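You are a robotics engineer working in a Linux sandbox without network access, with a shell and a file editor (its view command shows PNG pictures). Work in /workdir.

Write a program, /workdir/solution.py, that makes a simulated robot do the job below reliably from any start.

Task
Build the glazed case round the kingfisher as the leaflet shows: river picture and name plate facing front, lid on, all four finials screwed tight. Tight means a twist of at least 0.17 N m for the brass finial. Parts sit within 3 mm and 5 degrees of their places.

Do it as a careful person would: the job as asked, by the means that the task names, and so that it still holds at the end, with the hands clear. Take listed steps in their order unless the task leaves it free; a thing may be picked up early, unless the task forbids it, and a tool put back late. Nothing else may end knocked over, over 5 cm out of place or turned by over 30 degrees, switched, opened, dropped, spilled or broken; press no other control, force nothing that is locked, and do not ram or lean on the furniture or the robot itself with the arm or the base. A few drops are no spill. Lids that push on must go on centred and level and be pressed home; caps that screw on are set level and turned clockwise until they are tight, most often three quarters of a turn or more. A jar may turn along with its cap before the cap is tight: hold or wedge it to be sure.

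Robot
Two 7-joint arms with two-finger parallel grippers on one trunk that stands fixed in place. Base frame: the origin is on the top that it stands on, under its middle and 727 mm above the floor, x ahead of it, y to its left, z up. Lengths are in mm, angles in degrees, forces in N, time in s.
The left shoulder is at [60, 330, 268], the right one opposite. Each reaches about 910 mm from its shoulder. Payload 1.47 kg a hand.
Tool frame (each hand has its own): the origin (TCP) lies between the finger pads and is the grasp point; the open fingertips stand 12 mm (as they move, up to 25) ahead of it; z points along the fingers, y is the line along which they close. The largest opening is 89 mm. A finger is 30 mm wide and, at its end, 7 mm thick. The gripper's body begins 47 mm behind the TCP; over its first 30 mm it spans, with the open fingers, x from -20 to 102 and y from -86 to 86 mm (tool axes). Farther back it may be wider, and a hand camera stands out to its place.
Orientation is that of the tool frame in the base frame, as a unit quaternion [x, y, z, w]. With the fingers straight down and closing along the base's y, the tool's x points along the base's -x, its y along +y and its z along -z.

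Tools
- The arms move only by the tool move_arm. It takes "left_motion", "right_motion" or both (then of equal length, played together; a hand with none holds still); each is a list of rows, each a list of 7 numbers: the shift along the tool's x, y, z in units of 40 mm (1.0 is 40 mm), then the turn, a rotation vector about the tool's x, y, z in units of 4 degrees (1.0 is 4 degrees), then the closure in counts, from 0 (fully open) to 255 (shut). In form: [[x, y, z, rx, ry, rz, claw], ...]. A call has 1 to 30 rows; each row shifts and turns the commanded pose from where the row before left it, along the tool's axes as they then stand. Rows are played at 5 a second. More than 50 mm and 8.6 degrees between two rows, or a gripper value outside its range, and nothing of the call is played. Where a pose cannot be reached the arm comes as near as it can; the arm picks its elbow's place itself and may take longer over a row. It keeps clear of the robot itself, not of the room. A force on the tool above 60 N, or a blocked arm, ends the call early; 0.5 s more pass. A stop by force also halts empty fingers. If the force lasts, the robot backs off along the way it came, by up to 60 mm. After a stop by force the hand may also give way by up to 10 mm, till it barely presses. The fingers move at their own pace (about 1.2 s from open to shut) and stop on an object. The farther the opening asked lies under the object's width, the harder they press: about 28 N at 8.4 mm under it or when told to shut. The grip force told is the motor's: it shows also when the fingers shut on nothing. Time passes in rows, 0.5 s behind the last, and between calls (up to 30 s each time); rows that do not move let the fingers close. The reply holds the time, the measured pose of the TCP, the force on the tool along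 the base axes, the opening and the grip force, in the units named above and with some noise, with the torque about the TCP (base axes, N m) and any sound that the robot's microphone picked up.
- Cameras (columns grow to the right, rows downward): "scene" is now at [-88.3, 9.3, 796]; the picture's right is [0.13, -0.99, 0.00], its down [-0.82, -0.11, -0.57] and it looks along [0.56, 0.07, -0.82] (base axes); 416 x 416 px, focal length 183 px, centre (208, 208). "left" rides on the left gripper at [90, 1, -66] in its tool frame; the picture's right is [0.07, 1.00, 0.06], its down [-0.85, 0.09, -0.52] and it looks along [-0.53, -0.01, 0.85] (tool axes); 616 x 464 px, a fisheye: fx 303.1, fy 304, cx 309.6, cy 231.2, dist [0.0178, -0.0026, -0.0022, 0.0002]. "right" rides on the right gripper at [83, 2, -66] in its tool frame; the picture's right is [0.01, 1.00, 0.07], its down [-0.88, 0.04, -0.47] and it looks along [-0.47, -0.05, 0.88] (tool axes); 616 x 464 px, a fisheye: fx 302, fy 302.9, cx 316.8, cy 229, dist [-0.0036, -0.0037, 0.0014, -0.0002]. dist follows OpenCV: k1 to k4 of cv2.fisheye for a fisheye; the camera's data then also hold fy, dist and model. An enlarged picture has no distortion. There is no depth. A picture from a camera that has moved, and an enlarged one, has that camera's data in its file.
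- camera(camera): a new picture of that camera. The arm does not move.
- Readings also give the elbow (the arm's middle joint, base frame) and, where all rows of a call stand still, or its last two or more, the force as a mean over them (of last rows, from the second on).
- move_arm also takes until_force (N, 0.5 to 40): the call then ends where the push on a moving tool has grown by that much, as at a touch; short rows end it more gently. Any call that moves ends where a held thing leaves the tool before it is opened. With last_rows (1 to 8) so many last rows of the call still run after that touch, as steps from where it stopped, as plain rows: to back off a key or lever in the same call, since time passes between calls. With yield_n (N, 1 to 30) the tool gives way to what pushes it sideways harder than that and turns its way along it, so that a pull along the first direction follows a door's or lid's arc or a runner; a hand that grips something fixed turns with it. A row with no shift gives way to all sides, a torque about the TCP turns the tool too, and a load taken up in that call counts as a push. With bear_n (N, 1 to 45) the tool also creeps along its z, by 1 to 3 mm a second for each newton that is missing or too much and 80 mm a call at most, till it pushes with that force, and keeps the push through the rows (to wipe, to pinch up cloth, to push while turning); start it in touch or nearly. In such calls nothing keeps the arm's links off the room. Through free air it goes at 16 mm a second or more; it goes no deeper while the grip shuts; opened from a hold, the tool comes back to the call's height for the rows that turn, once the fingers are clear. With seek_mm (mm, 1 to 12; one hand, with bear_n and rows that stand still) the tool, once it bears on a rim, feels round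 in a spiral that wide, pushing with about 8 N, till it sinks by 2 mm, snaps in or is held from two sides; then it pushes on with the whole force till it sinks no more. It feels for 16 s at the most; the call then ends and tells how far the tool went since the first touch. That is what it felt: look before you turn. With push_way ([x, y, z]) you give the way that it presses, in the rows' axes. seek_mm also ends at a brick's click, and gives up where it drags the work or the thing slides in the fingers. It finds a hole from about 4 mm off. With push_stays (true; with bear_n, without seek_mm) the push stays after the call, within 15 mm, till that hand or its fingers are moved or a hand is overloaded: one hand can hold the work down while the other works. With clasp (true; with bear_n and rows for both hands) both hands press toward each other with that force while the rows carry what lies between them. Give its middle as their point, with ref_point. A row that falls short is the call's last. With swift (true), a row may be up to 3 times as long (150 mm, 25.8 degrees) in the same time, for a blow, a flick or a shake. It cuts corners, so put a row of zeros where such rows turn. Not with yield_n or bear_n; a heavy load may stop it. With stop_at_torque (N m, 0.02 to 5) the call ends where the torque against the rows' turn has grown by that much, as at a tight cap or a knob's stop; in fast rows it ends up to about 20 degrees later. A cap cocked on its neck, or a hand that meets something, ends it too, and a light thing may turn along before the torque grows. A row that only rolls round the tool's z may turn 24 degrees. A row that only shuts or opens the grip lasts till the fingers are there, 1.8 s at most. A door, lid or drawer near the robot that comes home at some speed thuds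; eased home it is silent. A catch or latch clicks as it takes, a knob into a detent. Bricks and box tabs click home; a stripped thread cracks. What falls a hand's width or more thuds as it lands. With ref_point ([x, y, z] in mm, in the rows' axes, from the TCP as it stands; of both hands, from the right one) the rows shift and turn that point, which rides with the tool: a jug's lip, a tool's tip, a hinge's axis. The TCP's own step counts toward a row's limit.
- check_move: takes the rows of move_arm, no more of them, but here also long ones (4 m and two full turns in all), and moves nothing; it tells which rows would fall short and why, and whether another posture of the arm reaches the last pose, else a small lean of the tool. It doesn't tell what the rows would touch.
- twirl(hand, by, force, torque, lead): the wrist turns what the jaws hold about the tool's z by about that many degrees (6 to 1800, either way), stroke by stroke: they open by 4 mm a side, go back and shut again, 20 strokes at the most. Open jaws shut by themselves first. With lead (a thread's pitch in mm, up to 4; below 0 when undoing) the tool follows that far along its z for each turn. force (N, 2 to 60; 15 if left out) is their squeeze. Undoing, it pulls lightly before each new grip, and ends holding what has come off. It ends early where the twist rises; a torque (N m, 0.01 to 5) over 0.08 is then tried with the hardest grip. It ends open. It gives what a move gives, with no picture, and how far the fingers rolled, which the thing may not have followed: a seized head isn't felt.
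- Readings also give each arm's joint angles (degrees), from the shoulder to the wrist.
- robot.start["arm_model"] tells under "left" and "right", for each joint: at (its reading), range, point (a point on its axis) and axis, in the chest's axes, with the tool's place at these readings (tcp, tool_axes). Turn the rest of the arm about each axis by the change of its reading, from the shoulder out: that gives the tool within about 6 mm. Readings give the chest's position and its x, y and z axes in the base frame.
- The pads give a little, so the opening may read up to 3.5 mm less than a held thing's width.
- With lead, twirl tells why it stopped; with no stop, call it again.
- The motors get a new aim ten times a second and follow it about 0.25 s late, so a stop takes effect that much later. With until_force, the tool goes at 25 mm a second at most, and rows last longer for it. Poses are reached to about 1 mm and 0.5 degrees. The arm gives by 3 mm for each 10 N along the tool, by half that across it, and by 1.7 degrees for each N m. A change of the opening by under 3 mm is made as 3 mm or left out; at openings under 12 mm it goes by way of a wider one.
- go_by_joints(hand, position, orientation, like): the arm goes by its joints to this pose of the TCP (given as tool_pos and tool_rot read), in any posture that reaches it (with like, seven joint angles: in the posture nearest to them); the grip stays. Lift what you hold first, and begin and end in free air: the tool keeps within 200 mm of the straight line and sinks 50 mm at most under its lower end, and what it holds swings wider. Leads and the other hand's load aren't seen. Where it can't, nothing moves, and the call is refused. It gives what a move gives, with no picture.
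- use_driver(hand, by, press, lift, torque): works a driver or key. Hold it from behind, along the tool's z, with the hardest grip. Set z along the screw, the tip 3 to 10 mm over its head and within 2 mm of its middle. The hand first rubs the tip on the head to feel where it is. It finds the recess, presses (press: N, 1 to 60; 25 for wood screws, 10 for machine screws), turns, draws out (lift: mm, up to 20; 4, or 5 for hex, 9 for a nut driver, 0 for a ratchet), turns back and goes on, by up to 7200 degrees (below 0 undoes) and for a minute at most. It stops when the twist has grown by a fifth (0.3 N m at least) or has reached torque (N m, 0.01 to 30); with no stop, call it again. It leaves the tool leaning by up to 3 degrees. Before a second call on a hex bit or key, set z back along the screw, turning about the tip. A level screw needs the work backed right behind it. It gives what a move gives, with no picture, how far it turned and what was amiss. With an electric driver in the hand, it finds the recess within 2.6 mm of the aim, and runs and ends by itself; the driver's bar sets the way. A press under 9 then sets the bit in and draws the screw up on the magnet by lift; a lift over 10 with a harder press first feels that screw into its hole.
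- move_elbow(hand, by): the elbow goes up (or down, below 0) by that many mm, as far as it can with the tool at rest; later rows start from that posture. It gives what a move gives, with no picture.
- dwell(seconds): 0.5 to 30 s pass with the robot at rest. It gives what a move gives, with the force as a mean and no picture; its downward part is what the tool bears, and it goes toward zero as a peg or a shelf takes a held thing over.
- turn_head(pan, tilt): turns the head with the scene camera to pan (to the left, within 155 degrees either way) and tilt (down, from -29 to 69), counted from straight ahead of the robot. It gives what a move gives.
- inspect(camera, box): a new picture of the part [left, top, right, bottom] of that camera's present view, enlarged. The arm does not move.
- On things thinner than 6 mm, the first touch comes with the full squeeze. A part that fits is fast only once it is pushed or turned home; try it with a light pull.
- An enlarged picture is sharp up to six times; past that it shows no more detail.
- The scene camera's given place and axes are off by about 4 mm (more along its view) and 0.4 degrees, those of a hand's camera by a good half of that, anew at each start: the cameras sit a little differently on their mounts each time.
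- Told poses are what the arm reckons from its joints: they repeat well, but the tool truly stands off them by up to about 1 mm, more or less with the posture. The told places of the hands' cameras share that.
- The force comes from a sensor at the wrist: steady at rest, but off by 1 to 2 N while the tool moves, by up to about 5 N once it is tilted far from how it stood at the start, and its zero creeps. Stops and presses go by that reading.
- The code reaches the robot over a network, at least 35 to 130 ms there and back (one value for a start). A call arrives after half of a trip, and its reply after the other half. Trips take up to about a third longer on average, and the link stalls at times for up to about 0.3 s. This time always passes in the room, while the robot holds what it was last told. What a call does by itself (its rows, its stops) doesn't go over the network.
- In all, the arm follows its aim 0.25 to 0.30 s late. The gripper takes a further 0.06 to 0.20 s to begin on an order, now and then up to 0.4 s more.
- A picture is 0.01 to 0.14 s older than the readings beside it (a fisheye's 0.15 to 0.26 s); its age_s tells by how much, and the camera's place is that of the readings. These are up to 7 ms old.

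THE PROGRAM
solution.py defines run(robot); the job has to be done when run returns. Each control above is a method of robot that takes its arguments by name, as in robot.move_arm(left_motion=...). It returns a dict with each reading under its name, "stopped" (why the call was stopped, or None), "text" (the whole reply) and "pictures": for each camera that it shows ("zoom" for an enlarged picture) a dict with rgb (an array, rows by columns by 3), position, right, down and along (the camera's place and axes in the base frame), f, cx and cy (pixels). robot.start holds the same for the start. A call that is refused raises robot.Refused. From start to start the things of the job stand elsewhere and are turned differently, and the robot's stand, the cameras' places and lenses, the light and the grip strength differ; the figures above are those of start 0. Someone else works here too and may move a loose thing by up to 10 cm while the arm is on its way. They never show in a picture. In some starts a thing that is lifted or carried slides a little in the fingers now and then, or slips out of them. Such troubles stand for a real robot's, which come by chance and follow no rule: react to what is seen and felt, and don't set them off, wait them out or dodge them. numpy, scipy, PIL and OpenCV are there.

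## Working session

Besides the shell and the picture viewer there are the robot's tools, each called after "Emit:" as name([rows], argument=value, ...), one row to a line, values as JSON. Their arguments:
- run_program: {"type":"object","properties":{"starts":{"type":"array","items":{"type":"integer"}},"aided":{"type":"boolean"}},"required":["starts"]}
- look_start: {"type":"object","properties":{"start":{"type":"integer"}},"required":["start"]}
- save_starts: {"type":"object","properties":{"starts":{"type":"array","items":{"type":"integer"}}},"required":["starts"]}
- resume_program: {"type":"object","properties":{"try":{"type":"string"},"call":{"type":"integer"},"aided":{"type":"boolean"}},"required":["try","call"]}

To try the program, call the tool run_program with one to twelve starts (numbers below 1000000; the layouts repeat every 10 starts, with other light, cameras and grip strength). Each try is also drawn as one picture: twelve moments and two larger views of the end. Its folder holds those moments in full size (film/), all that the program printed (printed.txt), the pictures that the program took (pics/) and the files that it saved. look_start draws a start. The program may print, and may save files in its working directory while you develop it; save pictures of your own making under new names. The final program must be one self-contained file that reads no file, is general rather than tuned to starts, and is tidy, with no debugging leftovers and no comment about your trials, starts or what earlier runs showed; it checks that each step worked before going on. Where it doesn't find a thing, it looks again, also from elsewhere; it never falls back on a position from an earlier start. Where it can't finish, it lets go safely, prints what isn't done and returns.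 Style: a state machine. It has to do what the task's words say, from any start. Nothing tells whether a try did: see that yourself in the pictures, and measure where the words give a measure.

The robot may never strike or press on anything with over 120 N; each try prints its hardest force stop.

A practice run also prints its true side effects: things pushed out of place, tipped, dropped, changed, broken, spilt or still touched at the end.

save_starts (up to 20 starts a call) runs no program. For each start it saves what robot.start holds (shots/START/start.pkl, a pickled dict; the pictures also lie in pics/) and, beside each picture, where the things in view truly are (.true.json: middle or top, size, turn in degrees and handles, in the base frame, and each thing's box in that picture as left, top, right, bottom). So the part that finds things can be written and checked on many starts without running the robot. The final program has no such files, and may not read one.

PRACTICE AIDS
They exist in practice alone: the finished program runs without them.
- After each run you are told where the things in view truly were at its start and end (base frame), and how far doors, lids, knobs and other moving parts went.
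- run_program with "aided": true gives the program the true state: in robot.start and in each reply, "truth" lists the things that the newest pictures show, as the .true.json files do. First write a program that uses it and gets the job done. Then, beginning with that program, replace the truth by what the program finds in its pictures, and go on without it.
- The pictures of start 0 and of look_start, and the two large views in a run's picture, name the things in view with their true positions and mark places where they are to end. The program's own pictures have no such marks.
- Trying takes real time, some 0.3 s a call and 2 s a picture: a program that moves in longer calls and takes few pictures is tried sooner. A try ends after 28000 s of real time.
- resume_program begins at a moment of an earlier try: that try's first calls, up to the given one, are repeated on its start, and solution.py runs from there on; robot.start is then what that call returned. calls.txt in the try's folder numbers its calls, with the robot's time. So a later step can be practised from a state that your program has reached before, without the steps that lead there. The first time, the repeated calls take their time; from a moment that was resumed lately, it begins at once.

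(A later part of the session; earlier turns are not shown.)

View /workdir/pics/m.png

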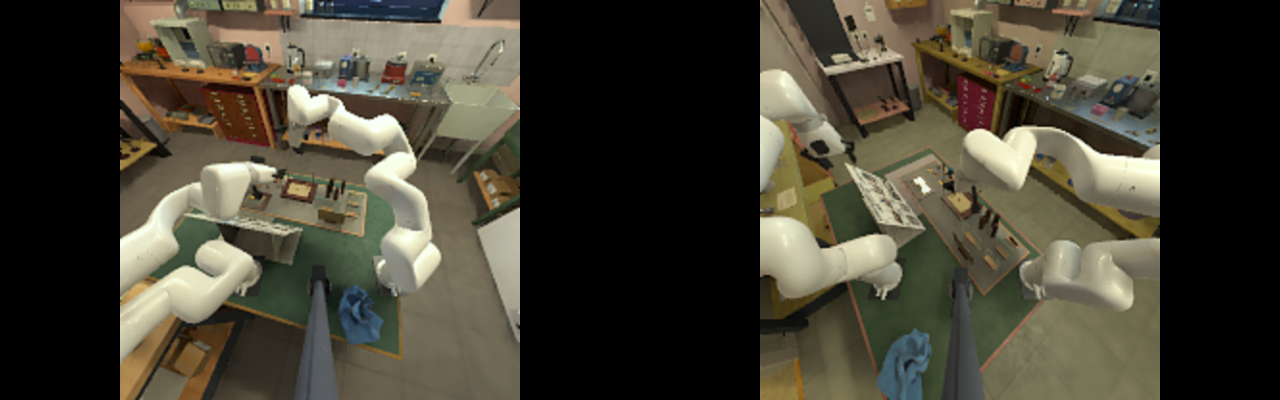

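```bash
cd /workdir && ls && wc -l src/*.py dev/*.py && cat mk.sh && cat src/a_geometry.py src/b_kit.py
```

```text
dev
lay.py
mk.sh
mont.py
pics
runs
shots
solution.py
src
start0
   192 src/a_geometry.py
    97 src/b_kit.py
   208 src/c_vision.py
   144 src/d_bench.py
   258 src/e_arm.py
    74 src/f_plan.py
   283 src/g_job.py
    32 dev/arm.py
    60 dev/base.py
    56 dev/cal0.py
    20 dev/data.py
    39 dev/e1.py
    32 dev/e2.py
    31 dev/e3.py
    27 dev/e4.py
    23 dev/e5.py
    35 dev/e6.py
    31 dev/e7.py
    26 dev/find_test.py
    73 dev/hook.py
    41 dev/kin.py
    32 dev/lib.py
    19 dev/m1.py
    36 dev/m2.py
    14 dev/m3.py
    18 dev/m4.py
    11 dev/m5.py
    17 dev/m6.py
    18 dev/m7.py
    16 dev/m8.py
    63 dev/meas.py
    20 dev/plan_test.py
    21 dev/rec.py
    38 dev/shapes.py
     4 dev/t.py
    19 dev/tune.py
  2128 total
#!/bin/bash
# mk.sh dev0 | dev1 | final
cat src/*.py > solution.py
[ "$1" = final ] || { echo "SCREW=${1#dev}" >> solution.py; cat dev/hook.py >> solution.py; }
python -c "import solution"
"""Build the glazed case round the kingfisher.

Every part has a solid model whose edges are fitted to pictures of the hand cameras. One hand
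fetches a part and holds it over its place, the other looks on from the side, and the part is
lowered by touch. Lengths are in mm, angles in degrees, poses are 4 x 4 matrices in the base frame.
"""
import collections
import contextlib
import itertools
from dataclasses import dataclass
from functools import cached_property, lru_cache

import cv2
import numpy as np
from scipy.optimize import least_squares
from scipy.spatial import ConvexHull
from scipy.spatial.transform import Rotation

# ---------------------------------------------------------------------------------- geometry

UP = np.array([0.0, 0.0, 1.0])


def pose(position=(0, 0, 0), yaw=0.0, pitch=0.0, roll=0.0):
    matrix = np.eye(4)
    matrix[:3, :3] = Rotation.from_euler("ZYX", [yaw, pitch, roll], degrees=True).as_matrix()
    matrix[:3, 3] = position
    return matrix


def twist(step):
    """The pose of a shift (first three numbers) and a rotation vector (last three)."""
    matrix = np.eye(4)
    matrix[:3, :3] = cv2.Rodrigues(np.radians(np.asarray(step[3:6], float)))[0]
    matrix[:3, 3] = step[:3]
    return matrix


def fingers_down(position, heading, lean=0.0):
    """A tool pose with the camera's side toward heading; the fingers lean that way by lean."""
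    return pose(position, heading, -lean, 180)


def inverse(matrix):
    return np.linalg.inv(matrix)


def apply(matrix, points):
    return np.asarray(points, float) @ matrix[:3, :3].T + matrix[:3, 3]


def shifted(matrix, shift):
    moved = matrix.copy()
    moved[:3, 3] += shift
    return moved


def at_height(matrix, z):
    return shifted(matrix, UP * (z - matrix[2, 3]))


def heading_of(vector):
    return np.degrees(np.arctan2(vector[1], vector[0]))


def direction(heading):
    return np.array([np.cos(np.radians(heading)), np.sin(np.radians(heading)), 0.0])


def length(vectors):
    return np.linalg.norm(vectors, axis=-1)


def unit(vectors):
    return vectors / np.maximum(length(vectors), 1e-9)[..., None]


def turn_between(a, b):
    """The rotation vector, in the axes of pose a, that turns it into pose b."""
    return Rotation.from_matrix(a[:3, :3].T @ b[:3, :3]).as_rotvec(degrees=True)


def tilt_of(matrix):
    return np.degrees(np.arccos(np.clip(matrix[2, 2], -1, 1)))


def box(half_x, half_y, bottom, top, at=(0, 0)):
    corners = itertools.product((-half_x, half_x), (-half_y, half_y), (bottom, top))
    return np.array(list(corners), float) + (*at, 0)


def lathe(*profile, at=(0, 0), sides=24):
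    """The corners of a round solid, from (radius, height) pairs."""
    ring = np.array([direction(360 * k / sides) for k in range(sides)])
    return np.vstack([ring * radius + (*at, z) for radius, z in profile])


def egg(centre, half, pitch=0.0):
    ball = lathe(*[direction(a)[:2] for a in range(-80, 81, 20)], sides=18)
    return apply(pose(centre, 0, pitch), ball * half)


def hull_edges(hull, spacing=3.0):
    """Samples of a convex solid's edges: rows of point, tangent and the two faces' normals."""
    rows = []
    for face, (corners, neighbours) in enumerate(zip(hull.simplices, hull.neighbors)):
        for opposite, other in enumerate(neighbours):
            normals = hull.equations[[face, other], :3]
            if other > face and normals[0] @ normals[1] < 0.9999:
                a, b = hull.points[np.delete(corners, opposite)]
                count = int(np.ceil(length(b - a) / spacing))
                rows += [[a + (b - a) * (k + 0.5) / count, b - a, *normals] for k in range(count)]
    rows = np.array(rows)
    rows[:, 1] = unit(rows[:, 1])
    return rows


def hull_planes(hull):
    return np.unique(hull.equations.round(5), axis=0)


def hull_skin(hull, spacing=6.0):
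    """Points all over a convex solid's faces."""
    points = []
    for a, b, c in hull.points[hull.simplices]:
        count = int(np.ceil(max(length(b - a), length(c - a), length(c - b)) / spacing))
        u, v = np.triu_indices(count + 1)
        points.append(a + np.outer(v - u, b - a) / count + np.outer(u, c - a) / count)
    points = np.vstack([hull.points] + points)
    return points[np.unique((2 * points / spacing).round(), axis=0, return_index=True)[1]]


def outside(planes, points):
    """How far the points lie outside each of the planes."""
    return points @ planes[:, :3].T + planes[:, 3]


class Shape:
    """A union of convex solids, with holes cut in; blurs are solids with no crisp outline."""

    def __init__(self, solids, cuts=(), blurs=(), scale=1.0, clear=False):
        self.solids, self.cuts, self.blurs = (
            [ConvexHull(np.asarray(points) * scale) for points in group] for group in (solids, cuts, blurs))
        self.clear = clear
        self.planes = [hull_planes(hull) for hull in self.solids + self.blurs]
        self.corners = np.vstack([hull.points for hull in self.solids + self.blurs])
        self.low, self.high = self.corners.min(0), self.corners.max(0)
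        self.middle = (self.low + self.high) / 2

    @cached_property
    def skin(self):
        return np.vstack([hull_skin(hull) for hull in self.solids + self.blurs])

    @cached_property
    def edges(self):
        edges = np.vstack([hull_edges(hull) for hull in self.solids])
        for cut in self.cuts:
            edges = edges[outside(hull_planes(cut), edges[:, 0]).max(1) > 0.01]
        for cut, planes in itertools.product(self.cuts, self.planes):
            rim = hull_edges(cut)
            gaps = outside(planes, rim[:, 0])
            rim[:, 2] = rim[:, 3] = planes[gaps.argmax(1), :3]
            on_one_face = (gaps.max(1) < 0.01) & ((gaps > -0.01).sum(1) == 1)
            edges = np.vstack([edges, rim[on_one_face]])
        return edges[self.gap(edges[:, 0]) > -0.05]

    def gap(self, points):
        """About how far the points lie from the shape; below zero inside it."""
        return np.min([outside(planes, points).max(1) for planes in self.planes], axis=0)

    def hides(self, points, eye, grow=-0.1):
        """Which of the points the shape, grown by so much, hides from the eye."""
        hidden = np.zeros(len(points), bool)
        for planes in self.planes:
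            start, end = outside(planes, points) - grow, outside(planes, eye) - grow
            if not self.clear and end.max() > 0:
                crossing = start / np.where(start == end, 1e-9, start - end)
                enter = np.where(start > end, crossing, 0).max(1)
                leave = np.where(start < end, crossing, 1).min(1)
                hidden |= np.maximum(enter, 0) < np.minimum(leave, 1)
        return hidden

    def outline(self, eye):
        """Points and tangents of the edges that show from the eye."""
        facing = ((eye - self.edges[:, :1]) * self.edges[:, 2:]).sum(2) > 0
        bend = (self.edges[:, 2] * self.edges[:, 3]).sum(1)
        crisp = (bend < 0.75) & (not self.clear) | (bend > 0.9999)
        edges = self.edges[(facing[:, 0] != facing[:, 1]) | (facing[:, 0] & crisp)]
        edges = edges[~self.hides(edges[:, 0], eye)]
        return edges[:, 0], edges[:, 1]



# ---------------------------------------------------------------------------------- the kit
# Sizes are those of a kit of scale 1. The case's frame lies on the tray under the middle of the
# sand; its front, with the slot for the name plate, is toward -y.

RODS = [(85, 52), (85, -52), (-85, -52), (-85, 52)]
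WOOD, SAND, PILLAR_TOP, ROD_TIP = 37.4, 38.0, 168.4, 185.6
ROUND = 10          # the step in which turns of a round part are tried
USUAL_SCALE = 0.95
FINGERTIP = 24.5    # ahead of the TCP
TIGHT = 0.21        # N m


@dataclass(eq=False)
class Kind:
    """A sort of part. Its origin is the middle of the face that it is seated on."""
    name: str
    shape: Shape
    symmetry: int                   # the smallest turn about z that leaves it the same
    tints: dict                     # the colours of its body or its faces, as View.tints tells them
    rest: float = 0.0               # its origin's height over the tray, as laid out
    stand: Shape = None             # the holder that it is laid out on
    seats: list = ()                # its places, in the case's frame
    entry: float = 0.0              # how high over its seat it first meets the case
    thread: float = 0.0             # how much of that way is made by screwing
    width: float = 0.0              # between the fingers
    grasps: list = ()               # tool poses, in its own frame
    wobble: tuple = (0.5, 4, 0.5)   # how far it may turn in the fingers, about the tool's axes
    slack: float = 0.2              # how far the true thing may differ from its shape


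def plinth_shape(scale):
    rods = [lathe((3, 33), (3, ROD_TIP - 1.6), (2, ROD_TIP), at=rod, sides=16) for rod in RODS]
    holes = [lathe((3.4, 30), (3.4, SAND), at=(-42, -12)), lathe((4.4, 30), (4.4, SAND), at=(54, 22)),
             box(6.9, 6.9, 30, SAND, (12, 0)), box(28.9, 3.3, 30, WOOD, (0, -77.1))]
    holes += [box(11.9, 11.9, 33, WOOD, rod) for rod in RODS]
    return Shape([box(108, 80, 8, WOOD, (0, -8)), box(71, 45, WOOD - 0.1, SAND)] + rods, holes, scale=scale)


def part_kinds(scale):
    """The parts, in the leaflet's order."""

    def shape(*solids, **more):
        return Shape(solids, scale=scale, **more)

    def kind(name, form, symmetry, seats, rest, entry, width, **more):
        seats = [pose(np.array(seat[:3]) * scale, *seat[3:]) for seat in seats]
        return Kind(name, form, symmetry, seats=seats, rest=rest * scale, entry=entry * scale, width=width * scale,
                    **more)

    def grasps(height, leans=(0, 12, -12, 24, -24), spins=(0,), offsets=(0,)):
        """Tool poses with the fingertips at that height of the part; leaning fingers rock on their corners."""
        return [fingers_down((x * scale, 0, height * scale + abs(lean) / 10), spin, lean)
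                @ pose((6 * np.sign(lean), 0, -FINGERTIP)) for lean in leans for spin in spins for x in offsets]

    def pane(name, half, seats, **paint):
        form = shape(box(half, 1.5, 0, 129.5), cuts=[box(half - 1.8, 1.5, 0, 127.7)], clear=not paint)
        return kind(name, form, 360 if paint else 180, seats, 5.4, PILLAR_TOP - WOOD, 3, tints=paint or dict(top=(-0.17, -0.03)),
                    stand=shape(box(35, 14, 0, 23)), grasps=grasps(99, spins=(0, 180) if paint else (0,)))

    pebble = shape(lathe((14, 0), (17.3, 3), (17.8, 8), (16.5, 14), (11, 19.5), (3, 21.8)),
                   lathe((1.7, -9), (3, -4), (3, 0), sides=12), cuts=[lathe((0.6, 21), (0.6, 21.8), sides=16)])
    reed = shape(lathe((7.1, 0), (7.4, 3), (7.4, 18.5), (6, 22)), lathe((2.2, -9), (4, -4), (4, 0), sides=12),
                 blurs=[lathe((5.5, 22), (5.5, 91), sides=8)])
    beak = [(-29, 3.8, 98.8), (-29, -3.8, 98.8), (-29, 0, 94.8), (-29, 0, 102.8), (-54, 0, 93.5)]
    bird = shape(lathe((13.2, 0), (11, 29.5)), box(6.2, 6.2, -14, 0), egg((-16.5, 0, 98.8), (15.2, 12.5, 13.3)), beak,
                 blurs=[egg((0, 0, 57), (19, 16, 42), -22)])
    groove = [box(2.1, 2.1, 0, 131, (8.9, 0)), box(2.1, 3.5, 134.995, 135, (8.9, 0))]
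    pillar = shape(np.r_[box(11, 11, 1, 134), box(10, 10, 0, 135)],
                   cuts=[lathe((3.8, 0), (3.8, 135))] + [apply(pose(yaw=90 * k), cut) for k in range(4) for cut in groove])
    lid = shape(box(100, 67, 0, 6.7), lathe((11.9, 16.5), (11.9, 27.5), (9, 31), (0, 33)),
                cuts=[box(70, 41, 0, 6.7)] + [lathe((4, 0), (4, 6.7), at=rod) for rod in RODS])
    finial = shape(lathe((8.5, 0), (8.5, 3)), lathe((12.4, 3), (12.4, 12), sides=36),
                   lathe((7.8, 12), (4.6, 15.5), sides=16), lathe((4.6, 15.5), (6.5, 19), (0, 30), sides=16))
    return [
        kind("name plate", shape(box(28.1, 2.5, 0, 29)), 360, [(0, -77.1, 29.2)], 5, 8.2, 5,
             tints=dict(front=(0.2, -0.45), back=(0.2, -0.1)),
             stand=shape(box(36, 11, 0, 12)), grasps=grasps(15, spins=(0, 180), offsets=(0, 12, -12))),
        kind("pebble", pebble, ROUND, [(-42, -12, SAND)], 14, 9, 35.5, tints=dict(body=(-0.02, 0.03)), slack=0.7,
             stand=shape(box(12, 12, 0, 14)), grasps=grasps(2.5, leans=(0, 12, -12)), wobble=(1.5, 2, 0.1)),
        kind("reed tuft", reed, ROUND, [(54, 22, SAND)], 14, 9, 14.8, tints=dict(body=(-0.14, -0.44)),
             stand=shape(box(12, 12, 0, 14)), grasps=grasps(22)),
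        kind("kingfisher", bird, 360, [(12, 0, SAND)], 17.6, 14, 32.3, tints=dict(body=(-0.55, 0.2)), slack=0.5,
             stand=shape(box(20, 20, 0, 17.6)), grasps=grasps(48, leans=(0, 12, -12), spins=(0, 180), offsets=(-3,)),
             wobble=(1, 4, 4)),
        kind("pillar", pillar, 90, [(*rod, 33.4) for rod in RODS], 0, ROD_TIP - 33.4, 22, tints=dict(body=(0.21, -0.08)),
             grasps=grasps(100)),
        pane("backdrop", 77.3, [(0, 52, WOOD)], front=(-0.2, 0.17), back=(0.12, -0.2), top=(0.06, -0.11)),
        pane("wide pane", 77.3, [(0, -52, WOOD)]),
        pane("narrow pane", 44.3, [(85, 0, WOOD, 90), (-85, 0, WOOD, 90)]),
        kind("lid", lid, 180, [(0, 0, PILLAR_TOP)], 8, ROD_TIP - PILLAR_TOP, 23.8, tints={},
             stand=shape(*[box(5, 40, 0, 8, (x, 0)) for x in (-50, 50)]), grasps=grasps(14, spins=range(0, 180, 15)),
             wobble=(1, 3, 2)),
        kind("finial", finial, ROUND, [(*rod, 175.4) for rod in RODS], 0, ROD_TIP - 175.4, 25.5, tints=dict(body=(0.15, -0.5)), slack=0.3,
             grasps=grasps(2.7), wobble=(0.5, 1.5, 0.1), thread=5.5),
    ]
```

```bash
cd /workdir && cat src/c_vision.py
```

```text
# ---------------------------------------------------------------------------------- pictures

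class View:
    """An enlarged picture, with its camera's pose and the (shape, pose) of what stands in its way."""

    def __init__(self, picture, camera, screens=(), grey=(0, 0), source="scene"):
        self.camera, self.screens, self.grey, self.source = camera, list(screens), grey, source
        self.focal = picture["f"]
        self.centre = np.array([picture["cx"], picture["cy"]])
        self.image = cv2.GaussianBlur((np.asarray(picture["rgb"], np.float32) / 255) ** 0.7, (0, 0), 0.9)
        self.size = np.array(self.image.shape[1::-1])
        self.slopes = [cv2.Sobel(self.image, -1, *order, scale=1 / 8) for order in ((1, 0), (0, 1))]
        self.grain = max(3 * np.median(length(self.slopes[0][::4, ::4])), 0.004)

    @property
    def eye(self):
        return self.camera[:3, 3]

    def move(self, motion):
        self.camera = motion @ self.camera
        self.screens = [(shape, motion @ place) for shape, place in self.screens]

    def project(self, points):
        local = (points - self.eye) @ self.camera[:3, :3]
        return self.centre + self.focal * local[..., :2] / np.maximum(local[..., 2:], 1.0)

    def covers(self, pixels):
        return ((pixels > 3) & (pixels < self.size - 4)).all(-1)

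    def tints(self, points, screens=()):
        """At those points that show: the logarithms of red and of blue over green, less those of grey."""
        columns, rows = self.project(points[self.shows(points, screens)]).round().astype(int).T
        levels = np.log(self.image[rows, columns] + 0.01)
        return levels[:, ::2] - levels[:, 1:2] - self.grey

    def shows(self, points, screens=()):
        """Which points lie in the picture and behind neither a hand nor a (shape, pose) of screens."""
        shown = self.covers(self.project(points))
        for shape, place in self.screens + list(screens):
            back = inverse(place)
            shown[shown] = ~shape.hides(apply(back, points[shown]), apply(back, self.eye), 0.6)
        return shown


def sample(image, pixels):
    return cv2.remap(image, pixels.astype(np.float32), None, cv2.INTER_LINEAR)


class Track:
    """The edges that a picture shows near the outline that a shape is expected to have in it."""

    PEAKS = 6

    def __init__(self, view, shape, place, reach, screens):
        self.view = view
        points, tangents = shape.outline(apply(inverse(place), view.eye))
        world = apply(place, points)
        pixels = view.project(world)
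        along = view.project(apply(place, points + tangents)) - pixels
        zoom = view.focal / np.maximum((world - view.eye) @ view.camera[:3, 2], 1.0)
        keep = view.shows(world, screens) & (length(along) > 0.15 * zoom)
        self.points, self.pixels, self.zoom = points[keep], pixels[keep], zoom[keep]
        along = unit(along[keep])
        self.normals = along[:, ::-1] * (-1, 1)
        self.offsets = self.weights = np.zeros((0, self.PEAKS))
        if keep.any():
            self.scan(along, int(np.clip(reach * np.median(self.zoom), self.PEAKS, 90)))

    def scan(self, along, span):
        """Keep the strongest edges across the outline: their offsets in mm, and weights up to 1."""
        steps = np.arange(-span, span + 1)
        normals, along = self.normals[:, None], along[:, None]
        lines = self.pixels[:, None] + steps[:, None] * normals
        dx, dy = (sum(sample(slope, lines + k * along) for k in (-2, 0, 2)) / 3 for slope in self.view.slopes)
        across = length(dx * normals[..., :1] + dy * normals[..., 1:])
        askew = length(dx * along[..., :1] + dy * along[..., 1:])[:, 1:-1]
        before, here, after = across[:, :-2], across[:, 1:-1], across[:, 2:]
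        peak = (here > before) & (here >= after)
        between = peak * (after - before) / np.maximum(4 * here - 2 * before - 2 * after, 1e-9)
        weights = peak * here ** 2 / (here ** 2 + 6 * askew ** 2 + 1e-12) * here / (here + self.view.grain)
        weights *= here > 0.5 * self.view.grain
        best = np.argsort(-weights, axis=1)[:, :self.PEAKS]
        self.weights = np.take_along_axis(weights, best, 1)
        self.offsets = np.take_along_axis(steps[1:-1] + between, best, 1) / self.zoom[:, None]

    def motion(self, place):
        """How far, in mm, each piece of the outline moves sideways when the shape goes to place."""
        return ((self.view.project(apply(place, self.points)) - self.pixels) * self.normals).sum(1) / self.zoom


def align(views, shape, model, spread, reach, screens=(), slack=0.2):
    """Find the numbers x for which the shape, at model(x, view), lies on the edges of all views.

    spread tells how far each number may be from zero, slack how far the true thing may differ
    from its shape. Returns x and the support: the share of the outline that was found in the
    pictures, or NaN if hardly any of it is in view.
    """
    spread = np.asarray(spread, float)
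    x, support = np.zeros(len(spread)), 0.0
    guesses = np.random.default_rng(0).uniform(-1, 1, (600, len(x)))
    for span in (reach, 1.0 + slack):
        tracks = [Track(view, shape, model(x * spread, view), span, screens) for view in views]
        offsets = np.vstack([track.offsets for track in tracks])
        weights = np.vstack([track.weights for track in tracks])
        if len(offsets) < 12:
            return x * spread, np.nan
        sharpest = np.hypot(slack, 0.6 / np.concatenate([track.zoom for track in tracks]))[:, None]
        jacobian = np.transpose([
            np.concatenate([track.motion(model((x + step) * spread, track.view)) for track in tracks]) / 0.01
            for step in 0.01 * np.eye(len(x))])

        def settle(step, blur):
            while True:
                width = np.hypot(blur, sharpest)
                misses = offsets - (jacobian @ step)[:, None]
                pull = weights * np.exp(-0.5 * (misses / width) ** 2)
                if blur < 0.01:
                    return np.minimum(pull.max(1) / 0.6, 1).mean(), step
                pull /= (pull.sum(1, keepdims=True) + 0.2) * (2 * width) ** 2
                stiffness = jacobian.T * pull.sum(1) @ jacobian + np.eye(len(x))
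                step = step + np.linalg.solve(stiffness, jacobian.T @ (pull * misses).sum(1) - x - step)
                blur *= 0.75

        results = [settle(np.zeros(len(x)), blur) for blur in (span / 2, 0.3)]
        if span > 2:
            few = slice(None, None, 1 + len(offsets) // 250)
            misses = offsets[few] - (guesses @ jacobian[few].T)[..., None]
            scores = (weights[few] / (1 + (5 * misses / span) ** 2)).max(2).sum(1)
            results += [settle(guesses[k], span / 5) for k in np.argsort(-scores)[:4]]
        support, step = max(results, key=lambda result: result[0] - 0.005 * length(x + result[1]) ** 2)
        x = x + step
    return x * spread, support


def refine(views, shape, place, spread, reach, screens=(), slack=0.2, pivot=None):
    """Fit a pose that may be off by spread (three shifts, three turns) in the frame of pivot."""
    pivot = pose(apply(place, shape.middle)) if pivot is None else pivot
    inner = inverse(pivot) @ place
    x, support = align(views, shape, lambda x, _: pivot @ twist(x) @ inner, spread, reach, screens, slack)
    return pivot @ twist(x) @ inner, support


def calibrate(views, shape, rough):
    """From views of one camera round a shape: the camera's correction, the shape's pose and relative size."""
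    spread = np.array([2, 2, 4, 0.3, 0.3, 0.3, 10, 10, 10, 0.15, 0.15, 3, 0.03])
    fits = [(view, *refine([view], shape, rough, (7, 7, 12, 0.5, 0.5, 2), 10)) for view in views]
    fits = [(view, inverse(view.camera) @ place @ pose(shape.middle)) for view, place, support in fits if support > 0.6]
    if len(fits) < 4:
        return None

    def misses(x):
        rows, x = [x], x * spread
        middle = rough @ twist(x[6:12]) @ pose(shape.middle * (1 + x[12]))
        for view, seen in fits:
            expected = inverse(view.camera @ twist(x[:6])) @ middle
            rows += [(expected[:3, 3] - seen[:3, 3] * (1 + x[12])) / 0.4, turn_between(seen, expected) / 0.08]
        return np.concatenate(rows)

    x = least_squares(misses, np.zeros(len(spread)), loss="soft_l1", f_scale=2).x * spread
    return twist(x[:6]), rough @ twist(x[6:12]), 1 + x[12]



class Relief:
    """Where the views agree on level edges, by height and direction, over a square of the tray."""

    def __init__(self, views, middle, half, cell=1.25):
        self.views, self.middle, self.cell, self.layers = views, middle, cell, {}
        steps = np.arange(-half, half, cell)
        self.grid = apply(middle, np.dstack(np.meshgrid(steps, steps, [0])))

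    def layer(self, height):
        """The strength of edges across each of eight directions."""
        if height not in self.layers:
            angles = np.arange(8, dtype=np.float32) * np.pi / 8
            mix = np.array([np.cos(angles) ** 2, np.sin(2 * angles), np.sin(angles) ** 2])
            total, seen = 0, 0
            for view in self.views:
                pixels = view.project(self.grid + UP * height)
                dx, dy = (cv2.Sobel(sample(view.image, pixels), -1, *order, scale=1 / 8) for order in ((1, 0), (0, 1)))
                across = np.abs(np.dstack([(dx * dx).sum(2), (dx * dy).sum(2), (dy * dy).sum(2)]) @ mix) + 1e-9
                strength = across / (across + 5 * np.roll(across, 4, 2)) / (1 + view.grain / np.sqrt(across))
                covered = cv2.erode(view.covers(pixels).astype(np.float32), None)[..., None]
                total, seen = total + covered * cv2.dilate(strength, None), seen + covered
            self.layers[height] = np.moveaxis(total / np.maximum(seen, 0.75 * len(self.views)), 2, 0).copy()
        return self.layers[height]

    def search(self, shape, posture, symmetry, count):
        """The likeliest poses of a shape that lies on the tray in that posture, turned any way."""
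        points, tangents = shape.outline(apply(inverse(posture), 1e4 * UP))
        points, tangents = apply(posture, points), tangents @ posture[:3, :3].T
        keep = np.unique((points / (2 * self.cell)).round(), axis=0, return_index=True)[1]
        keep = np.random.default_rng(0).permutation(keep[np.abs(tangents[keep, 2]) < 0.5])[:60]
        points, across = points[keep], heading_of(tangents[keep].T) + 90
        radius, size = int(length(points[:, :2]).max() / self.cell) + 2, len(self.grid)
        best, yaws = np.zeros((2, size, size), np.float32)
        for yaw in np.arange(0, symmetry, min(90 / radius, ROUND)):
            votes = np.zeros((size + 2 * radius,) * 2, np.float32)
            for (x, y, z), angle in zip(apply(pose(yaw=yaw), points), across + yaw):
                row, column = radius - round(y / self.cell), radius - round(x / self.cell)
                votes[row:row + size, column:column + size] += self.layer(3 * round(z / 3))[round(angle / 22.5) % 8]
            votes = cv2.blur(votes[radius:-radius, radius:-radius], (3, 3))
            yaws[votes > best] = yaw
            best = np.maximum(best, votes)
        peaks = np.argwhere((best == cv2.dilate(best, np.ones((11, 11)))) & (best > 0.15 * len(points)))
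        peaks = sorted(map(tuple, peaks), key=lambda peak: -best[peak])[:count]
        return [pose(self.grid[peak], heading_of(self.middle[:, 0]) + yaws[peak]) @ posture for peak in peaks]
```

```bash
cd /workdir && cat src/d_bench.py src/e_arm.py
```

```text
# ---------------------------------------------------------------------------------- the bench

FOUND = 0.38    # the least support of a part that is really there


@dataclass(eq=False)
class Part:
    kind: Kind
    place: np.ndarray
    seat: np.ndarray = None     # its pose in the case's frame, once it is built in


def tint_at(views, points, screens=()):
    """The median tint of the points in all views, or None if too few of them show."""
    tints = np.vstack([np.zeros((0, 2))] + [view.tints(points, screens) for view in views])
    return np.median(tints, axis=0) if len(tints) > 10 else None


def face_tint(view, shape, place, face, screens):
    """The tint of a shape's body, or of its front, back or top where that faces the camera."""
    points = 0.7 * shape.skin + 0.3 * shape.middle
    if face != "body":
        _, side, top = normal = {"front": (0, -1, 0), "back": (0, 1, 0), "top": (0, 0, 1)}[face]
        if unit(apply(inverse(place), view.eye) - shape.middle) @ normal < 0.15:
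            return None
        heights = [1] if top else np.linspace(0.6, 0.85, 4)
        points = np.array(list(itertools.product(np.linspace(-0.8, 0.8, 25), [side], heights))) * shape.high
    return tint_at([view], apply(place, points), screens)


def tint_miss(views, kind, place, screens):
    """How far the colours at that place are from those of the kind."""
    pairs = [(face_tint(view, kind.shape, place, face, screens), tint) for face, tint in kind.tints.items() for view in views]
    misses = [length(seen - known) / (1 + 2 * length(known)) for seen, known in pairs if seen is not None]
    return np.mean(misses) if misses else 0.0


def measure_plinth(views, rough, scale):
    """From views of one camera round the plinth: the camera's correction, the plinth's pose and its scale."""
    guesses = Relief(views, rough, 170, 2).search(plinth_shape(scale), pose(), 360, 1) if views else ()
    if not guesses:
        return None
    fits = [(*refine(views, plinth_shape(size), guesses[0], (5, 5, 10, 0.1, 0.1, 2), 10, slack=1.5), size)
            for size in scale * np.linspace(0.92, 1.08, 7)]
    case, _, scale = max(fits, key=lambda fit: fit[1])
    for _ in range(2):
        result = calibrate(views, plinth_shape(scale), case)
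        if result is None:
            return None
        correction, case, scale = *result[:2], scale * result[2]
    return correction, case, scale


def clearance(tool, opening, obstacles):
    """How near the hand comes to the obstacles on its way straight down to that pose, up to 20 mm."""
    hand = hand_shape(round(opening))
    points = obstacles[length(obstacles[:, :2] - tool[:2, 3]) < 170]
    points = np.vstack([points - UP * lift for lift in (0, 25, 50)])
    points = points[points[:, 2] > apply(tool, hand.corners)[:, 2].min() - 1.5]
    return hand.gap(apply(inverse(tool), points)).min(initial=20.0)


class Bench:
    """What is known of the case and of the parts round it."""

    def __init__(self, case, scale):
        self.case, self.scale = case, scale
        self.plinth, self.kinds = plinth_shape(scale), part_kinds(scale)
        self.parts, self.stands = [], []
        self.trays = [case @ pose((x * scale, 50 * scale, 0)) for x in (280, -280)]

    @property
    def floor(self):
        return self.case[2, 3]

    def loose(self, kind=None):
        return [part for part in self.parts if part.seat is None and kind in (None, part.kind)]

    def missing(self, kind):
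        return len(kind.seats) - sum(part.kind is kind for part in self.parts)

    def free_seats(self, kind):
        taken = [part.seat[:3, 3] for part in self.parts if part.kind is kind and part.seat is not None]
        return [seat for seat in kind.seats if all(length(seat[:3, 3] - other) > 1 for other in taken)]

    def solids(self, but=None):
        parts = [(part.kind.shape, part.place) for part in self.parts if part is not but]
        return [(self.plinth, self.case)] + parts + self.stands

    def obstacles(self, but=None):
        points = np.vstack([apply(place, shape.skin) for shape, place in self.solids(but)])
        return points[np.unique((points / 4).round(), axis=0, return_index=True)[1]]

    def follow_case(self, views):
        """See where the case stands now, and shift each camera's views so that they agree on it."""
        screens = self.solids()[1:]
        case, support = refine(views, self.plinth, self.case, (3, 3, 0.3, 0.05, 0.05, 1.5), 5, screens)
        if not support > FOUND:
            case, support = refine(views, self.plinth, self.case, (15, 15, 0.3, 0.05, 0.05, 8), 20, screens)
        if not support > FOUND:
            raise Setback("the case is not where it stood")
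        case = pose((*case[:2, 3], self.floor), heading_of(case[:, 0]))
        for part in self.parts:
            if part.seat is not None:
                part.place = case @ inverse(self.case) @ part.place
        self.case = case
        for group in [list(group) for _, group in itertools.groupby(views, lambda view: view.source)]:
            seen, support = refine(group, self.plinth, case, (0.6, 0.6, 0.6, 0.12, 0.12, 0.12), 1.9, screens)
            for view in group if support > FOUND else ():
                view.move(case @ inverse(seen))

    def examine(self, views, kind, place, but=None, spread=None):
        """Fit a part near that place; returns its pose, and its support less a fine for wrong colours."""
        screens = self.solids(but)
        top = pose((*apply(place, kind.shape.middle)[:2], apply(place, kind.shape.corners)[:, 2].max()))
        tilt = 4 if kind.shape.high[1] < 4 else 1
        place, support = refine(views, kind.shape, place, spread or (5, 5, 1, tilt, tilt, 6), 8, screens, kind.slack + 0.15, top)
        ways = [place, place @ pose(yaw=180)] if "front" in kind.tints else [place]
        misses = [tint_miss(views, kind, way, screens) for way in ways]
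        return ways[np.argmin(misses)], np.nan_to_num(support) - 3 * max(min(misses) - 0.08, 0)

    def taken(self, kind, place):
        """Whether a part at that place would stand in or over a known thing."""
        points = apply(place, kind.shape.skin[::5])
        return any((shape.gap(apply(inverse(other), cloud)) < 4).mean() > 0.3
                   for shape, other in self.solids() if shape is not kind.stand
                   for cloud in (points, points * (1, 1, 0) + UP * other[2, 3]))

    def discover(self, reliefs):
        """Add the missing parts that the reliefs show, the largest ones first."""
        for kind in sorted(filter(self.missing, self.kinds), key=lambda kind: -kind.shape.solids[0].area):
            fits = []
            for relief in reliefs:
                guesses = relief.search(kind.shape, pose(UP * kind.rest), kind.symmetry, 20)
                guesses = (guess for guess in guesses if not self.taken(kind, guess))
                fits += [self.examine(relief.views, kind, guess)
                         for guess in itertools.islice(guesses, self.missing(kind) + 2)]
            for place, score in sorted(fits, key=lambda fit: -fit[1]):
                if score > FOUND and self.missing(kind) and not self.taken(kind, place):
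                    self.parts.append(Part(kind, place))
                    if kind.stand:
                        self.stands.append((kind.stand, pose((*place[:2, 3], self.floor), heading_of(self.case[:, 0]))))

# ---------------------------------------------------------------------------------- the robot

WIDEST = 88.9


class Setback(Exception):
    """A step did not work."""


@lru_cache(maxsize=None)
def hand_shape(opening):
    """The gripper and its camera in the tool frame."""
    pad = opening / 2
    tip = np.sqrt(55 ** 2 - (pad - 9) ** 2) - 30.4

    def slab(*rows):
        return np.array([(sign * x, y, z) for x, ys, z in rows for y in ys for sign in (-1, 1)])

    finger = [
        slab((12, (pad, pad + 7), tip), (15, (pad, pad + 7), tip - 3), (15, (pad, pad + 7), tip - 43)),
        slab((9, (pad, pad + 13), tip - 7), (9, (pad, pad + 13), tip - 43)),
        slab((17, (pad + 5, pad + 19), tip - 39), (17, (12,), -76), (13, (pad + 35,), tip - 58),
             (13, (59 + 0.3 * opening,), -70), (13, (50,), -100)),
    ]
    body = [
        slab((20, (-30, 30), -47), (25, (-50, 50), -77), (38, (-52, 52), -100), (38, (-52, 52), -150)),
        box(14, 25, -120, -85, (-43, 0)),
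        box(18, 15, -85, -48, (86, 1)),
        box(37, 15, -150, -85, (67, 1)),
        lathe((45, -150), (45, -250), sides=8),
    ]
    return Shape(finger + [solid * (1, -1, 1) for solid in finger] + body)


def camera_pose(picture):
    matrix = pose(picture["position"])
    axes = np.column_stack([picture["right"], picture["down"], picture["along"]])
    matrix[:3, :3] = Rotation.from_matrix(axes).as_matrix()
    return matrix


def numbers(values):
    return [float(value) for value in values]


class Chain:
    """The joints of one arm."""

    FREE = [0, 1, 3, 4, 5, 6]
    STRAIGHTEST = 40

    def __init__(self, model, chest):
        self.zero, self.range = np.array(model["at"]), np.array(model["range"])
        self.points, self.axes = np.array(model["point"]) + chest, unit(np.array(model["axis"]))
        self.tool = pose(np.array(model["tcp"]) + chest)
        self.tool[:3, :3] = np.transpose(model["tool_axes"])
        self.shoulder = self.points[0]

    def forward(self, joints):
        """The tool's pose, and a point and the axis of each joint."""
        turn, shift, points, axes = np.eye(3), np.zeros(3), [], []
        for point, axis, angle in zip(self.points, self.axes, np.radians(joints - self.zero)):
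            points.append(turn @ point + shift)
            axes.append(turn @ axis)
            turn = turn @ cv2.Rodrigues(axis * angle)[0]
            shift = points[-1] - turn @ point
        moved = np.eye(4)
        moved[:3, :3], moved[:3, 3] = turn, shift
        return moved @ self.tool, np.array(points), np.array(axes)

    def solve(self, target, margin=3.0):
        """Joint angles, elbow up and off their limits, that reach the target; or None."""
        joints = np.array([heading_of(target[:3, 3] - self.shoulder) * self.axes[0, 2], 10, 0, 100, 0, 70, 0])
        tool, _, axes = self.forward(joints)
        x, wanted = tool[:3, 1], target[:3, 1]
        joints[6] = np.degrees(np.arctan2(np.cross(x, wanted) @ axes[6], x @ wanted))
        for _ in range(30):
            tool, points, axes = self.forward(joints)
            miss = np.r_[target[:3, 3] - tool[:3, 3], 200 * cv2.Rodrigues(target[:3, :3] @ tool[:3, :3].T)[0][:, 0]]
            if length(miss) < 0.3:
                joints = (joints + 177) % 360 - 177
                inside = (joints > self.range[:, 0] + margin) & (joints < self.range[:, 1] - margin)
                return joints if inside.all() and joints[3] > self.STRAIGHTEST else None
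            jacobian = np.r_[np.cross(axes, tool[:3, 3] - points).T, 200 * axes.T][:, self.FREE]
            step = jacobian.T @ np.linalg.solve(jacobian @ jacobian.T + 25 * np.eye(6), miss)
            joints[self.FREE] += np.degrees(step) * min(1, 0.4 / np.abs(step).max())
        return None


class Arm:
    """One arm with its gripper and camera. aim is the pose that it was last told to take."""

    def __init__(self, robot, side, readings):
        self.robot, self.side, self.readings = robot, side, readings
        self.chain = Chain(readings["arm_model"][side], np.array(readings["chest position"]))
        self.sign = np.sign(self.chain.shoulder[1])
        self.bias, self.correction, self.grey = np.zeros(3), np.eye(4), np.zeros(2)
        picture = readings["pictures"][side]
        self.lens = picture["f"], np.array([picture["cx"], picture["cy"]]), np.array(picture["rgb"].shape[1::-1])
        self.mount = inverse(self.tool) @ camera_pose(picture)
        self.aim, self.opening = self.tool, WIDEST
        self.moved = False
        self.other = None

    def read(self, name):
        return np.array(self.readings[f"{self.side}_{name}"], float)

    @property
    def tool(self):
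        matrix = pose(self.read("tool_pos") + self.bias)
        matrix[:3, :3] = Rotation.from_quat(self.read("tool_rot")).as_matrix()
        return matrix

    @property
    def width(self):
        return float(self.read("width"))

    @property
    def holding(self):
        return self.opening == 0 and self.width > 1.0

    def outward(self, point):
        """The heading from the shoulder to a point."""
        return heading_of(point - self.chain.shoulder)

    def call(self, control, **arguments):
        """Work a control; returns why it was stopped, or None."""
        held = self.holding
        try:
            reply = getattr(self.robot, control)(**arguments)
        except self.robot.Refused as refusal:
            raise Setback(f"{control} was refused: {refusal}") from refusal
        self.readings.update(reply)
        self.moved = control not in ("dwell", "inspect")
        if held and not self.holding and "left the tool" in reply["text"]:
            self.aim = self.tool
            raise Setback("the part slipped out of the fingers")
        return reply["stopped"]

    def play(self, rows, **options):
        claw = 255 * (1 - self.opening / WIDEST)
        return self.call("move_arm", **{f"{self.side}_motion": [numbers([*row, claw]) for row in rows]}, **options)

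    def grip(self, opening):
        if opening != self.opening:
            self.opening = min(opening, WIDEST)
            self.play([np.zeros(6)])

    def glide(self, target, speed=150.0, touch=None):
        """Go straight to the target. With touch (N), returns whether something was met on the way."""
        start = self.aim
        shift, turn = target[:3, 3] - start[:3, 3], turn_between(start, target)
        count = int(np.clip(np.ceil(max(5 * length(shift) / speed, length(turn) / 6)), 1, 30))
        rows = [np.r_[shift @ (start @ twist(np.r_[0, 0, 0, turn * k / count]))[:3, :3] / 40, turn / 4] / count
                for k in range(count)]
        stopped = self.play(rows, **({"until_force": touch} if touch else {}))
        if not stopped:
            self.aim = target
        elif touch and "as much as was asked" in stopped:
            share = np.clip((self.tool[:3, 3] - start[:3, 3]) @ shift / max(shift @ shift, 1e-6), 0, 1)
            self.aim = shifted(start @ twist(np.r_[0, 0, 0, turn * share]), shift * share)
        else:
            self.aim = self.tool
            raise Setback(stopped)
        if length(self.tool[:3, 3] - self.aim[:3, 3]) > 6:
            self.aim = self.tool
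            raise Setback("the arm fell short")
        return bool(stopped)

    def trim(self, target):
        """Make up for the joints' friction till the tool stands right over the target."""
        for _ in range(4):
            miss = (target[:3, 3] - self.tool[:3, 3]) * (1, 1, 0)
            if length(miss) < 0.3:
                return
            self.glide(shifted(self.aim, miss))

    def raised(self, tool, height):
        tool = at_height(tool, height)
        return self.stretched(tool, apply(tool, FINGERTIP * UP))

    def rise(self, height):
        if self.aim[2, 3] < height - 1:
            self.glide(self.raised(self.aim, height))

    def swing(self, target):
        """Go through free air by the joints, so that the elbow stays up."""
        joints = self.chain.solve(target)
        if joints is None:
            raise Setback("a pose is out of reach")
        stopped = self.call("go_by_joints", hand=self.side, position=numbers(target[:3, 3] - self.bias),
                            orientation=numbers(Rotation.from_matrix(target[:3, :3]).as_quat()), like=numbers(joints))
        self.aim = self.tool if stopped else target
        if stopped:
            raise Setback(stopped)

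    def stretched(self, tool, pivot):
        """The tool pose, leaned outward about the pivot no more than the arm needs to reach it."""
        frame = pose(pivot, self.outward(pivot))
        leaned = (frame @ pose(pitch=-lean) @ inverse(frame) @ tool for lean in range(0, 25, 6))
        return next((option for option in leaned if self.chain.solve(option) is not None), tool)

    def park(self):
        """Go to a place high up on the arm's own side."""
        place = self.chain.shoulder + (330, 130 * self.sign, 110)
        if length(self.aim[:3, 3] - place) > 5:
            self.swing(fingers_down(place, self.outward(place)))

    def bones(self, joints):
        """Points along the forearm and the hand."""
        tool, points, _ = self.chain.forward(joints)
        line = [points[3], points[5], apply(tool, 20 * UP), apply(tool, self.mount[:3, 3])]
        return np.vstack([np.linspace(a, b, 8) for a, b in zip(line, line[1:])])

    def vantage(self, point, heading, slant, distance):
        """The tool pose from which the camera sees the point, slant off the vertical toward heading."""
        tool = fingers_down((0, 0, 0), heading, 22 - slant)
        eye = point + distance * pose(yaw=heading, pitch=slant)[:3, 2]
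        return shifted(tool, eye - apply(tool, self.mount[:3, 3]))

    def orbit(self, point, count, slants, distances, floor):
        """So many poses that look at the point from as different sides as the arm can reach above floor."""
        poses = [self.vantage(point, self.outward(point) + turn, slant, distance)
                 for turn in range(-150, 151, 30) for slant in slants for distance in distances]
        poses = [tool for tool in poses if tool[2, 3] > floor and self.chain.solve(tool) is not None]
        marks = np.array([apply(tool, [self.mount[:3, 3], (0, 0, -150), (0, 100, 0)]).ravel() for tool in poses])
        chosen = [0] if poses else []
        while 0 < len(chosen) < min(count, len(poses)):
            chosen.append(length(marks[:, None] - marks[chosen]).min(1).argmax())
        return [poses[k] for k in sorted(chosen, reverse=bool(self.read("joint angles")[6] < 0))]

    def tour(self, poses, points):
        """Pictures of the points from those of the poses that the arm gets to."""
        views = []
        for tool in poses:
            with contextlib.suppress(Setback):
                self.swing(tool)
                views.append(self.look(points))
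        self.park()
        return views

    def look(self, points, margin=6.0):
        """An enlarged picture that takes in the points, and margin round them."""
        if self.moved:
            self.call("dwell", seconds=0.6)
        focal, centre, size = self.lens
        local = apply(inverse(self.tool @ self.mount), points)
        pixels = centre + focal * unit(local[:, :2]) * np.arctan2(length(local[:, :2]), local[:, 2])[:, None]
        rim = (focal * margin / length(local))[:, None]
        low, high = np.clip([(pixels - rim).min(0), (pixels + rim).max(0)], centre - 200, centre + (200, 170))
        half = np.clip((high - low).max() / 2, 52, 170)
        middle = np.clip((low + high) / 2, half, size - half)
        self.call("inspect", camera=self.side, box=[int(edge) for edge in np.r_[middle - half, middle + half]])
        picture = self.readings["pictures"]["zoom"]
        hands = [(hand_shape(round(arm.width)), arm.tool) for arm in (self, self.other)]
        return View(picture, shifted(camera_pose(picture), self.bias) @ self.correction, hands, self.grey, self.side)
```

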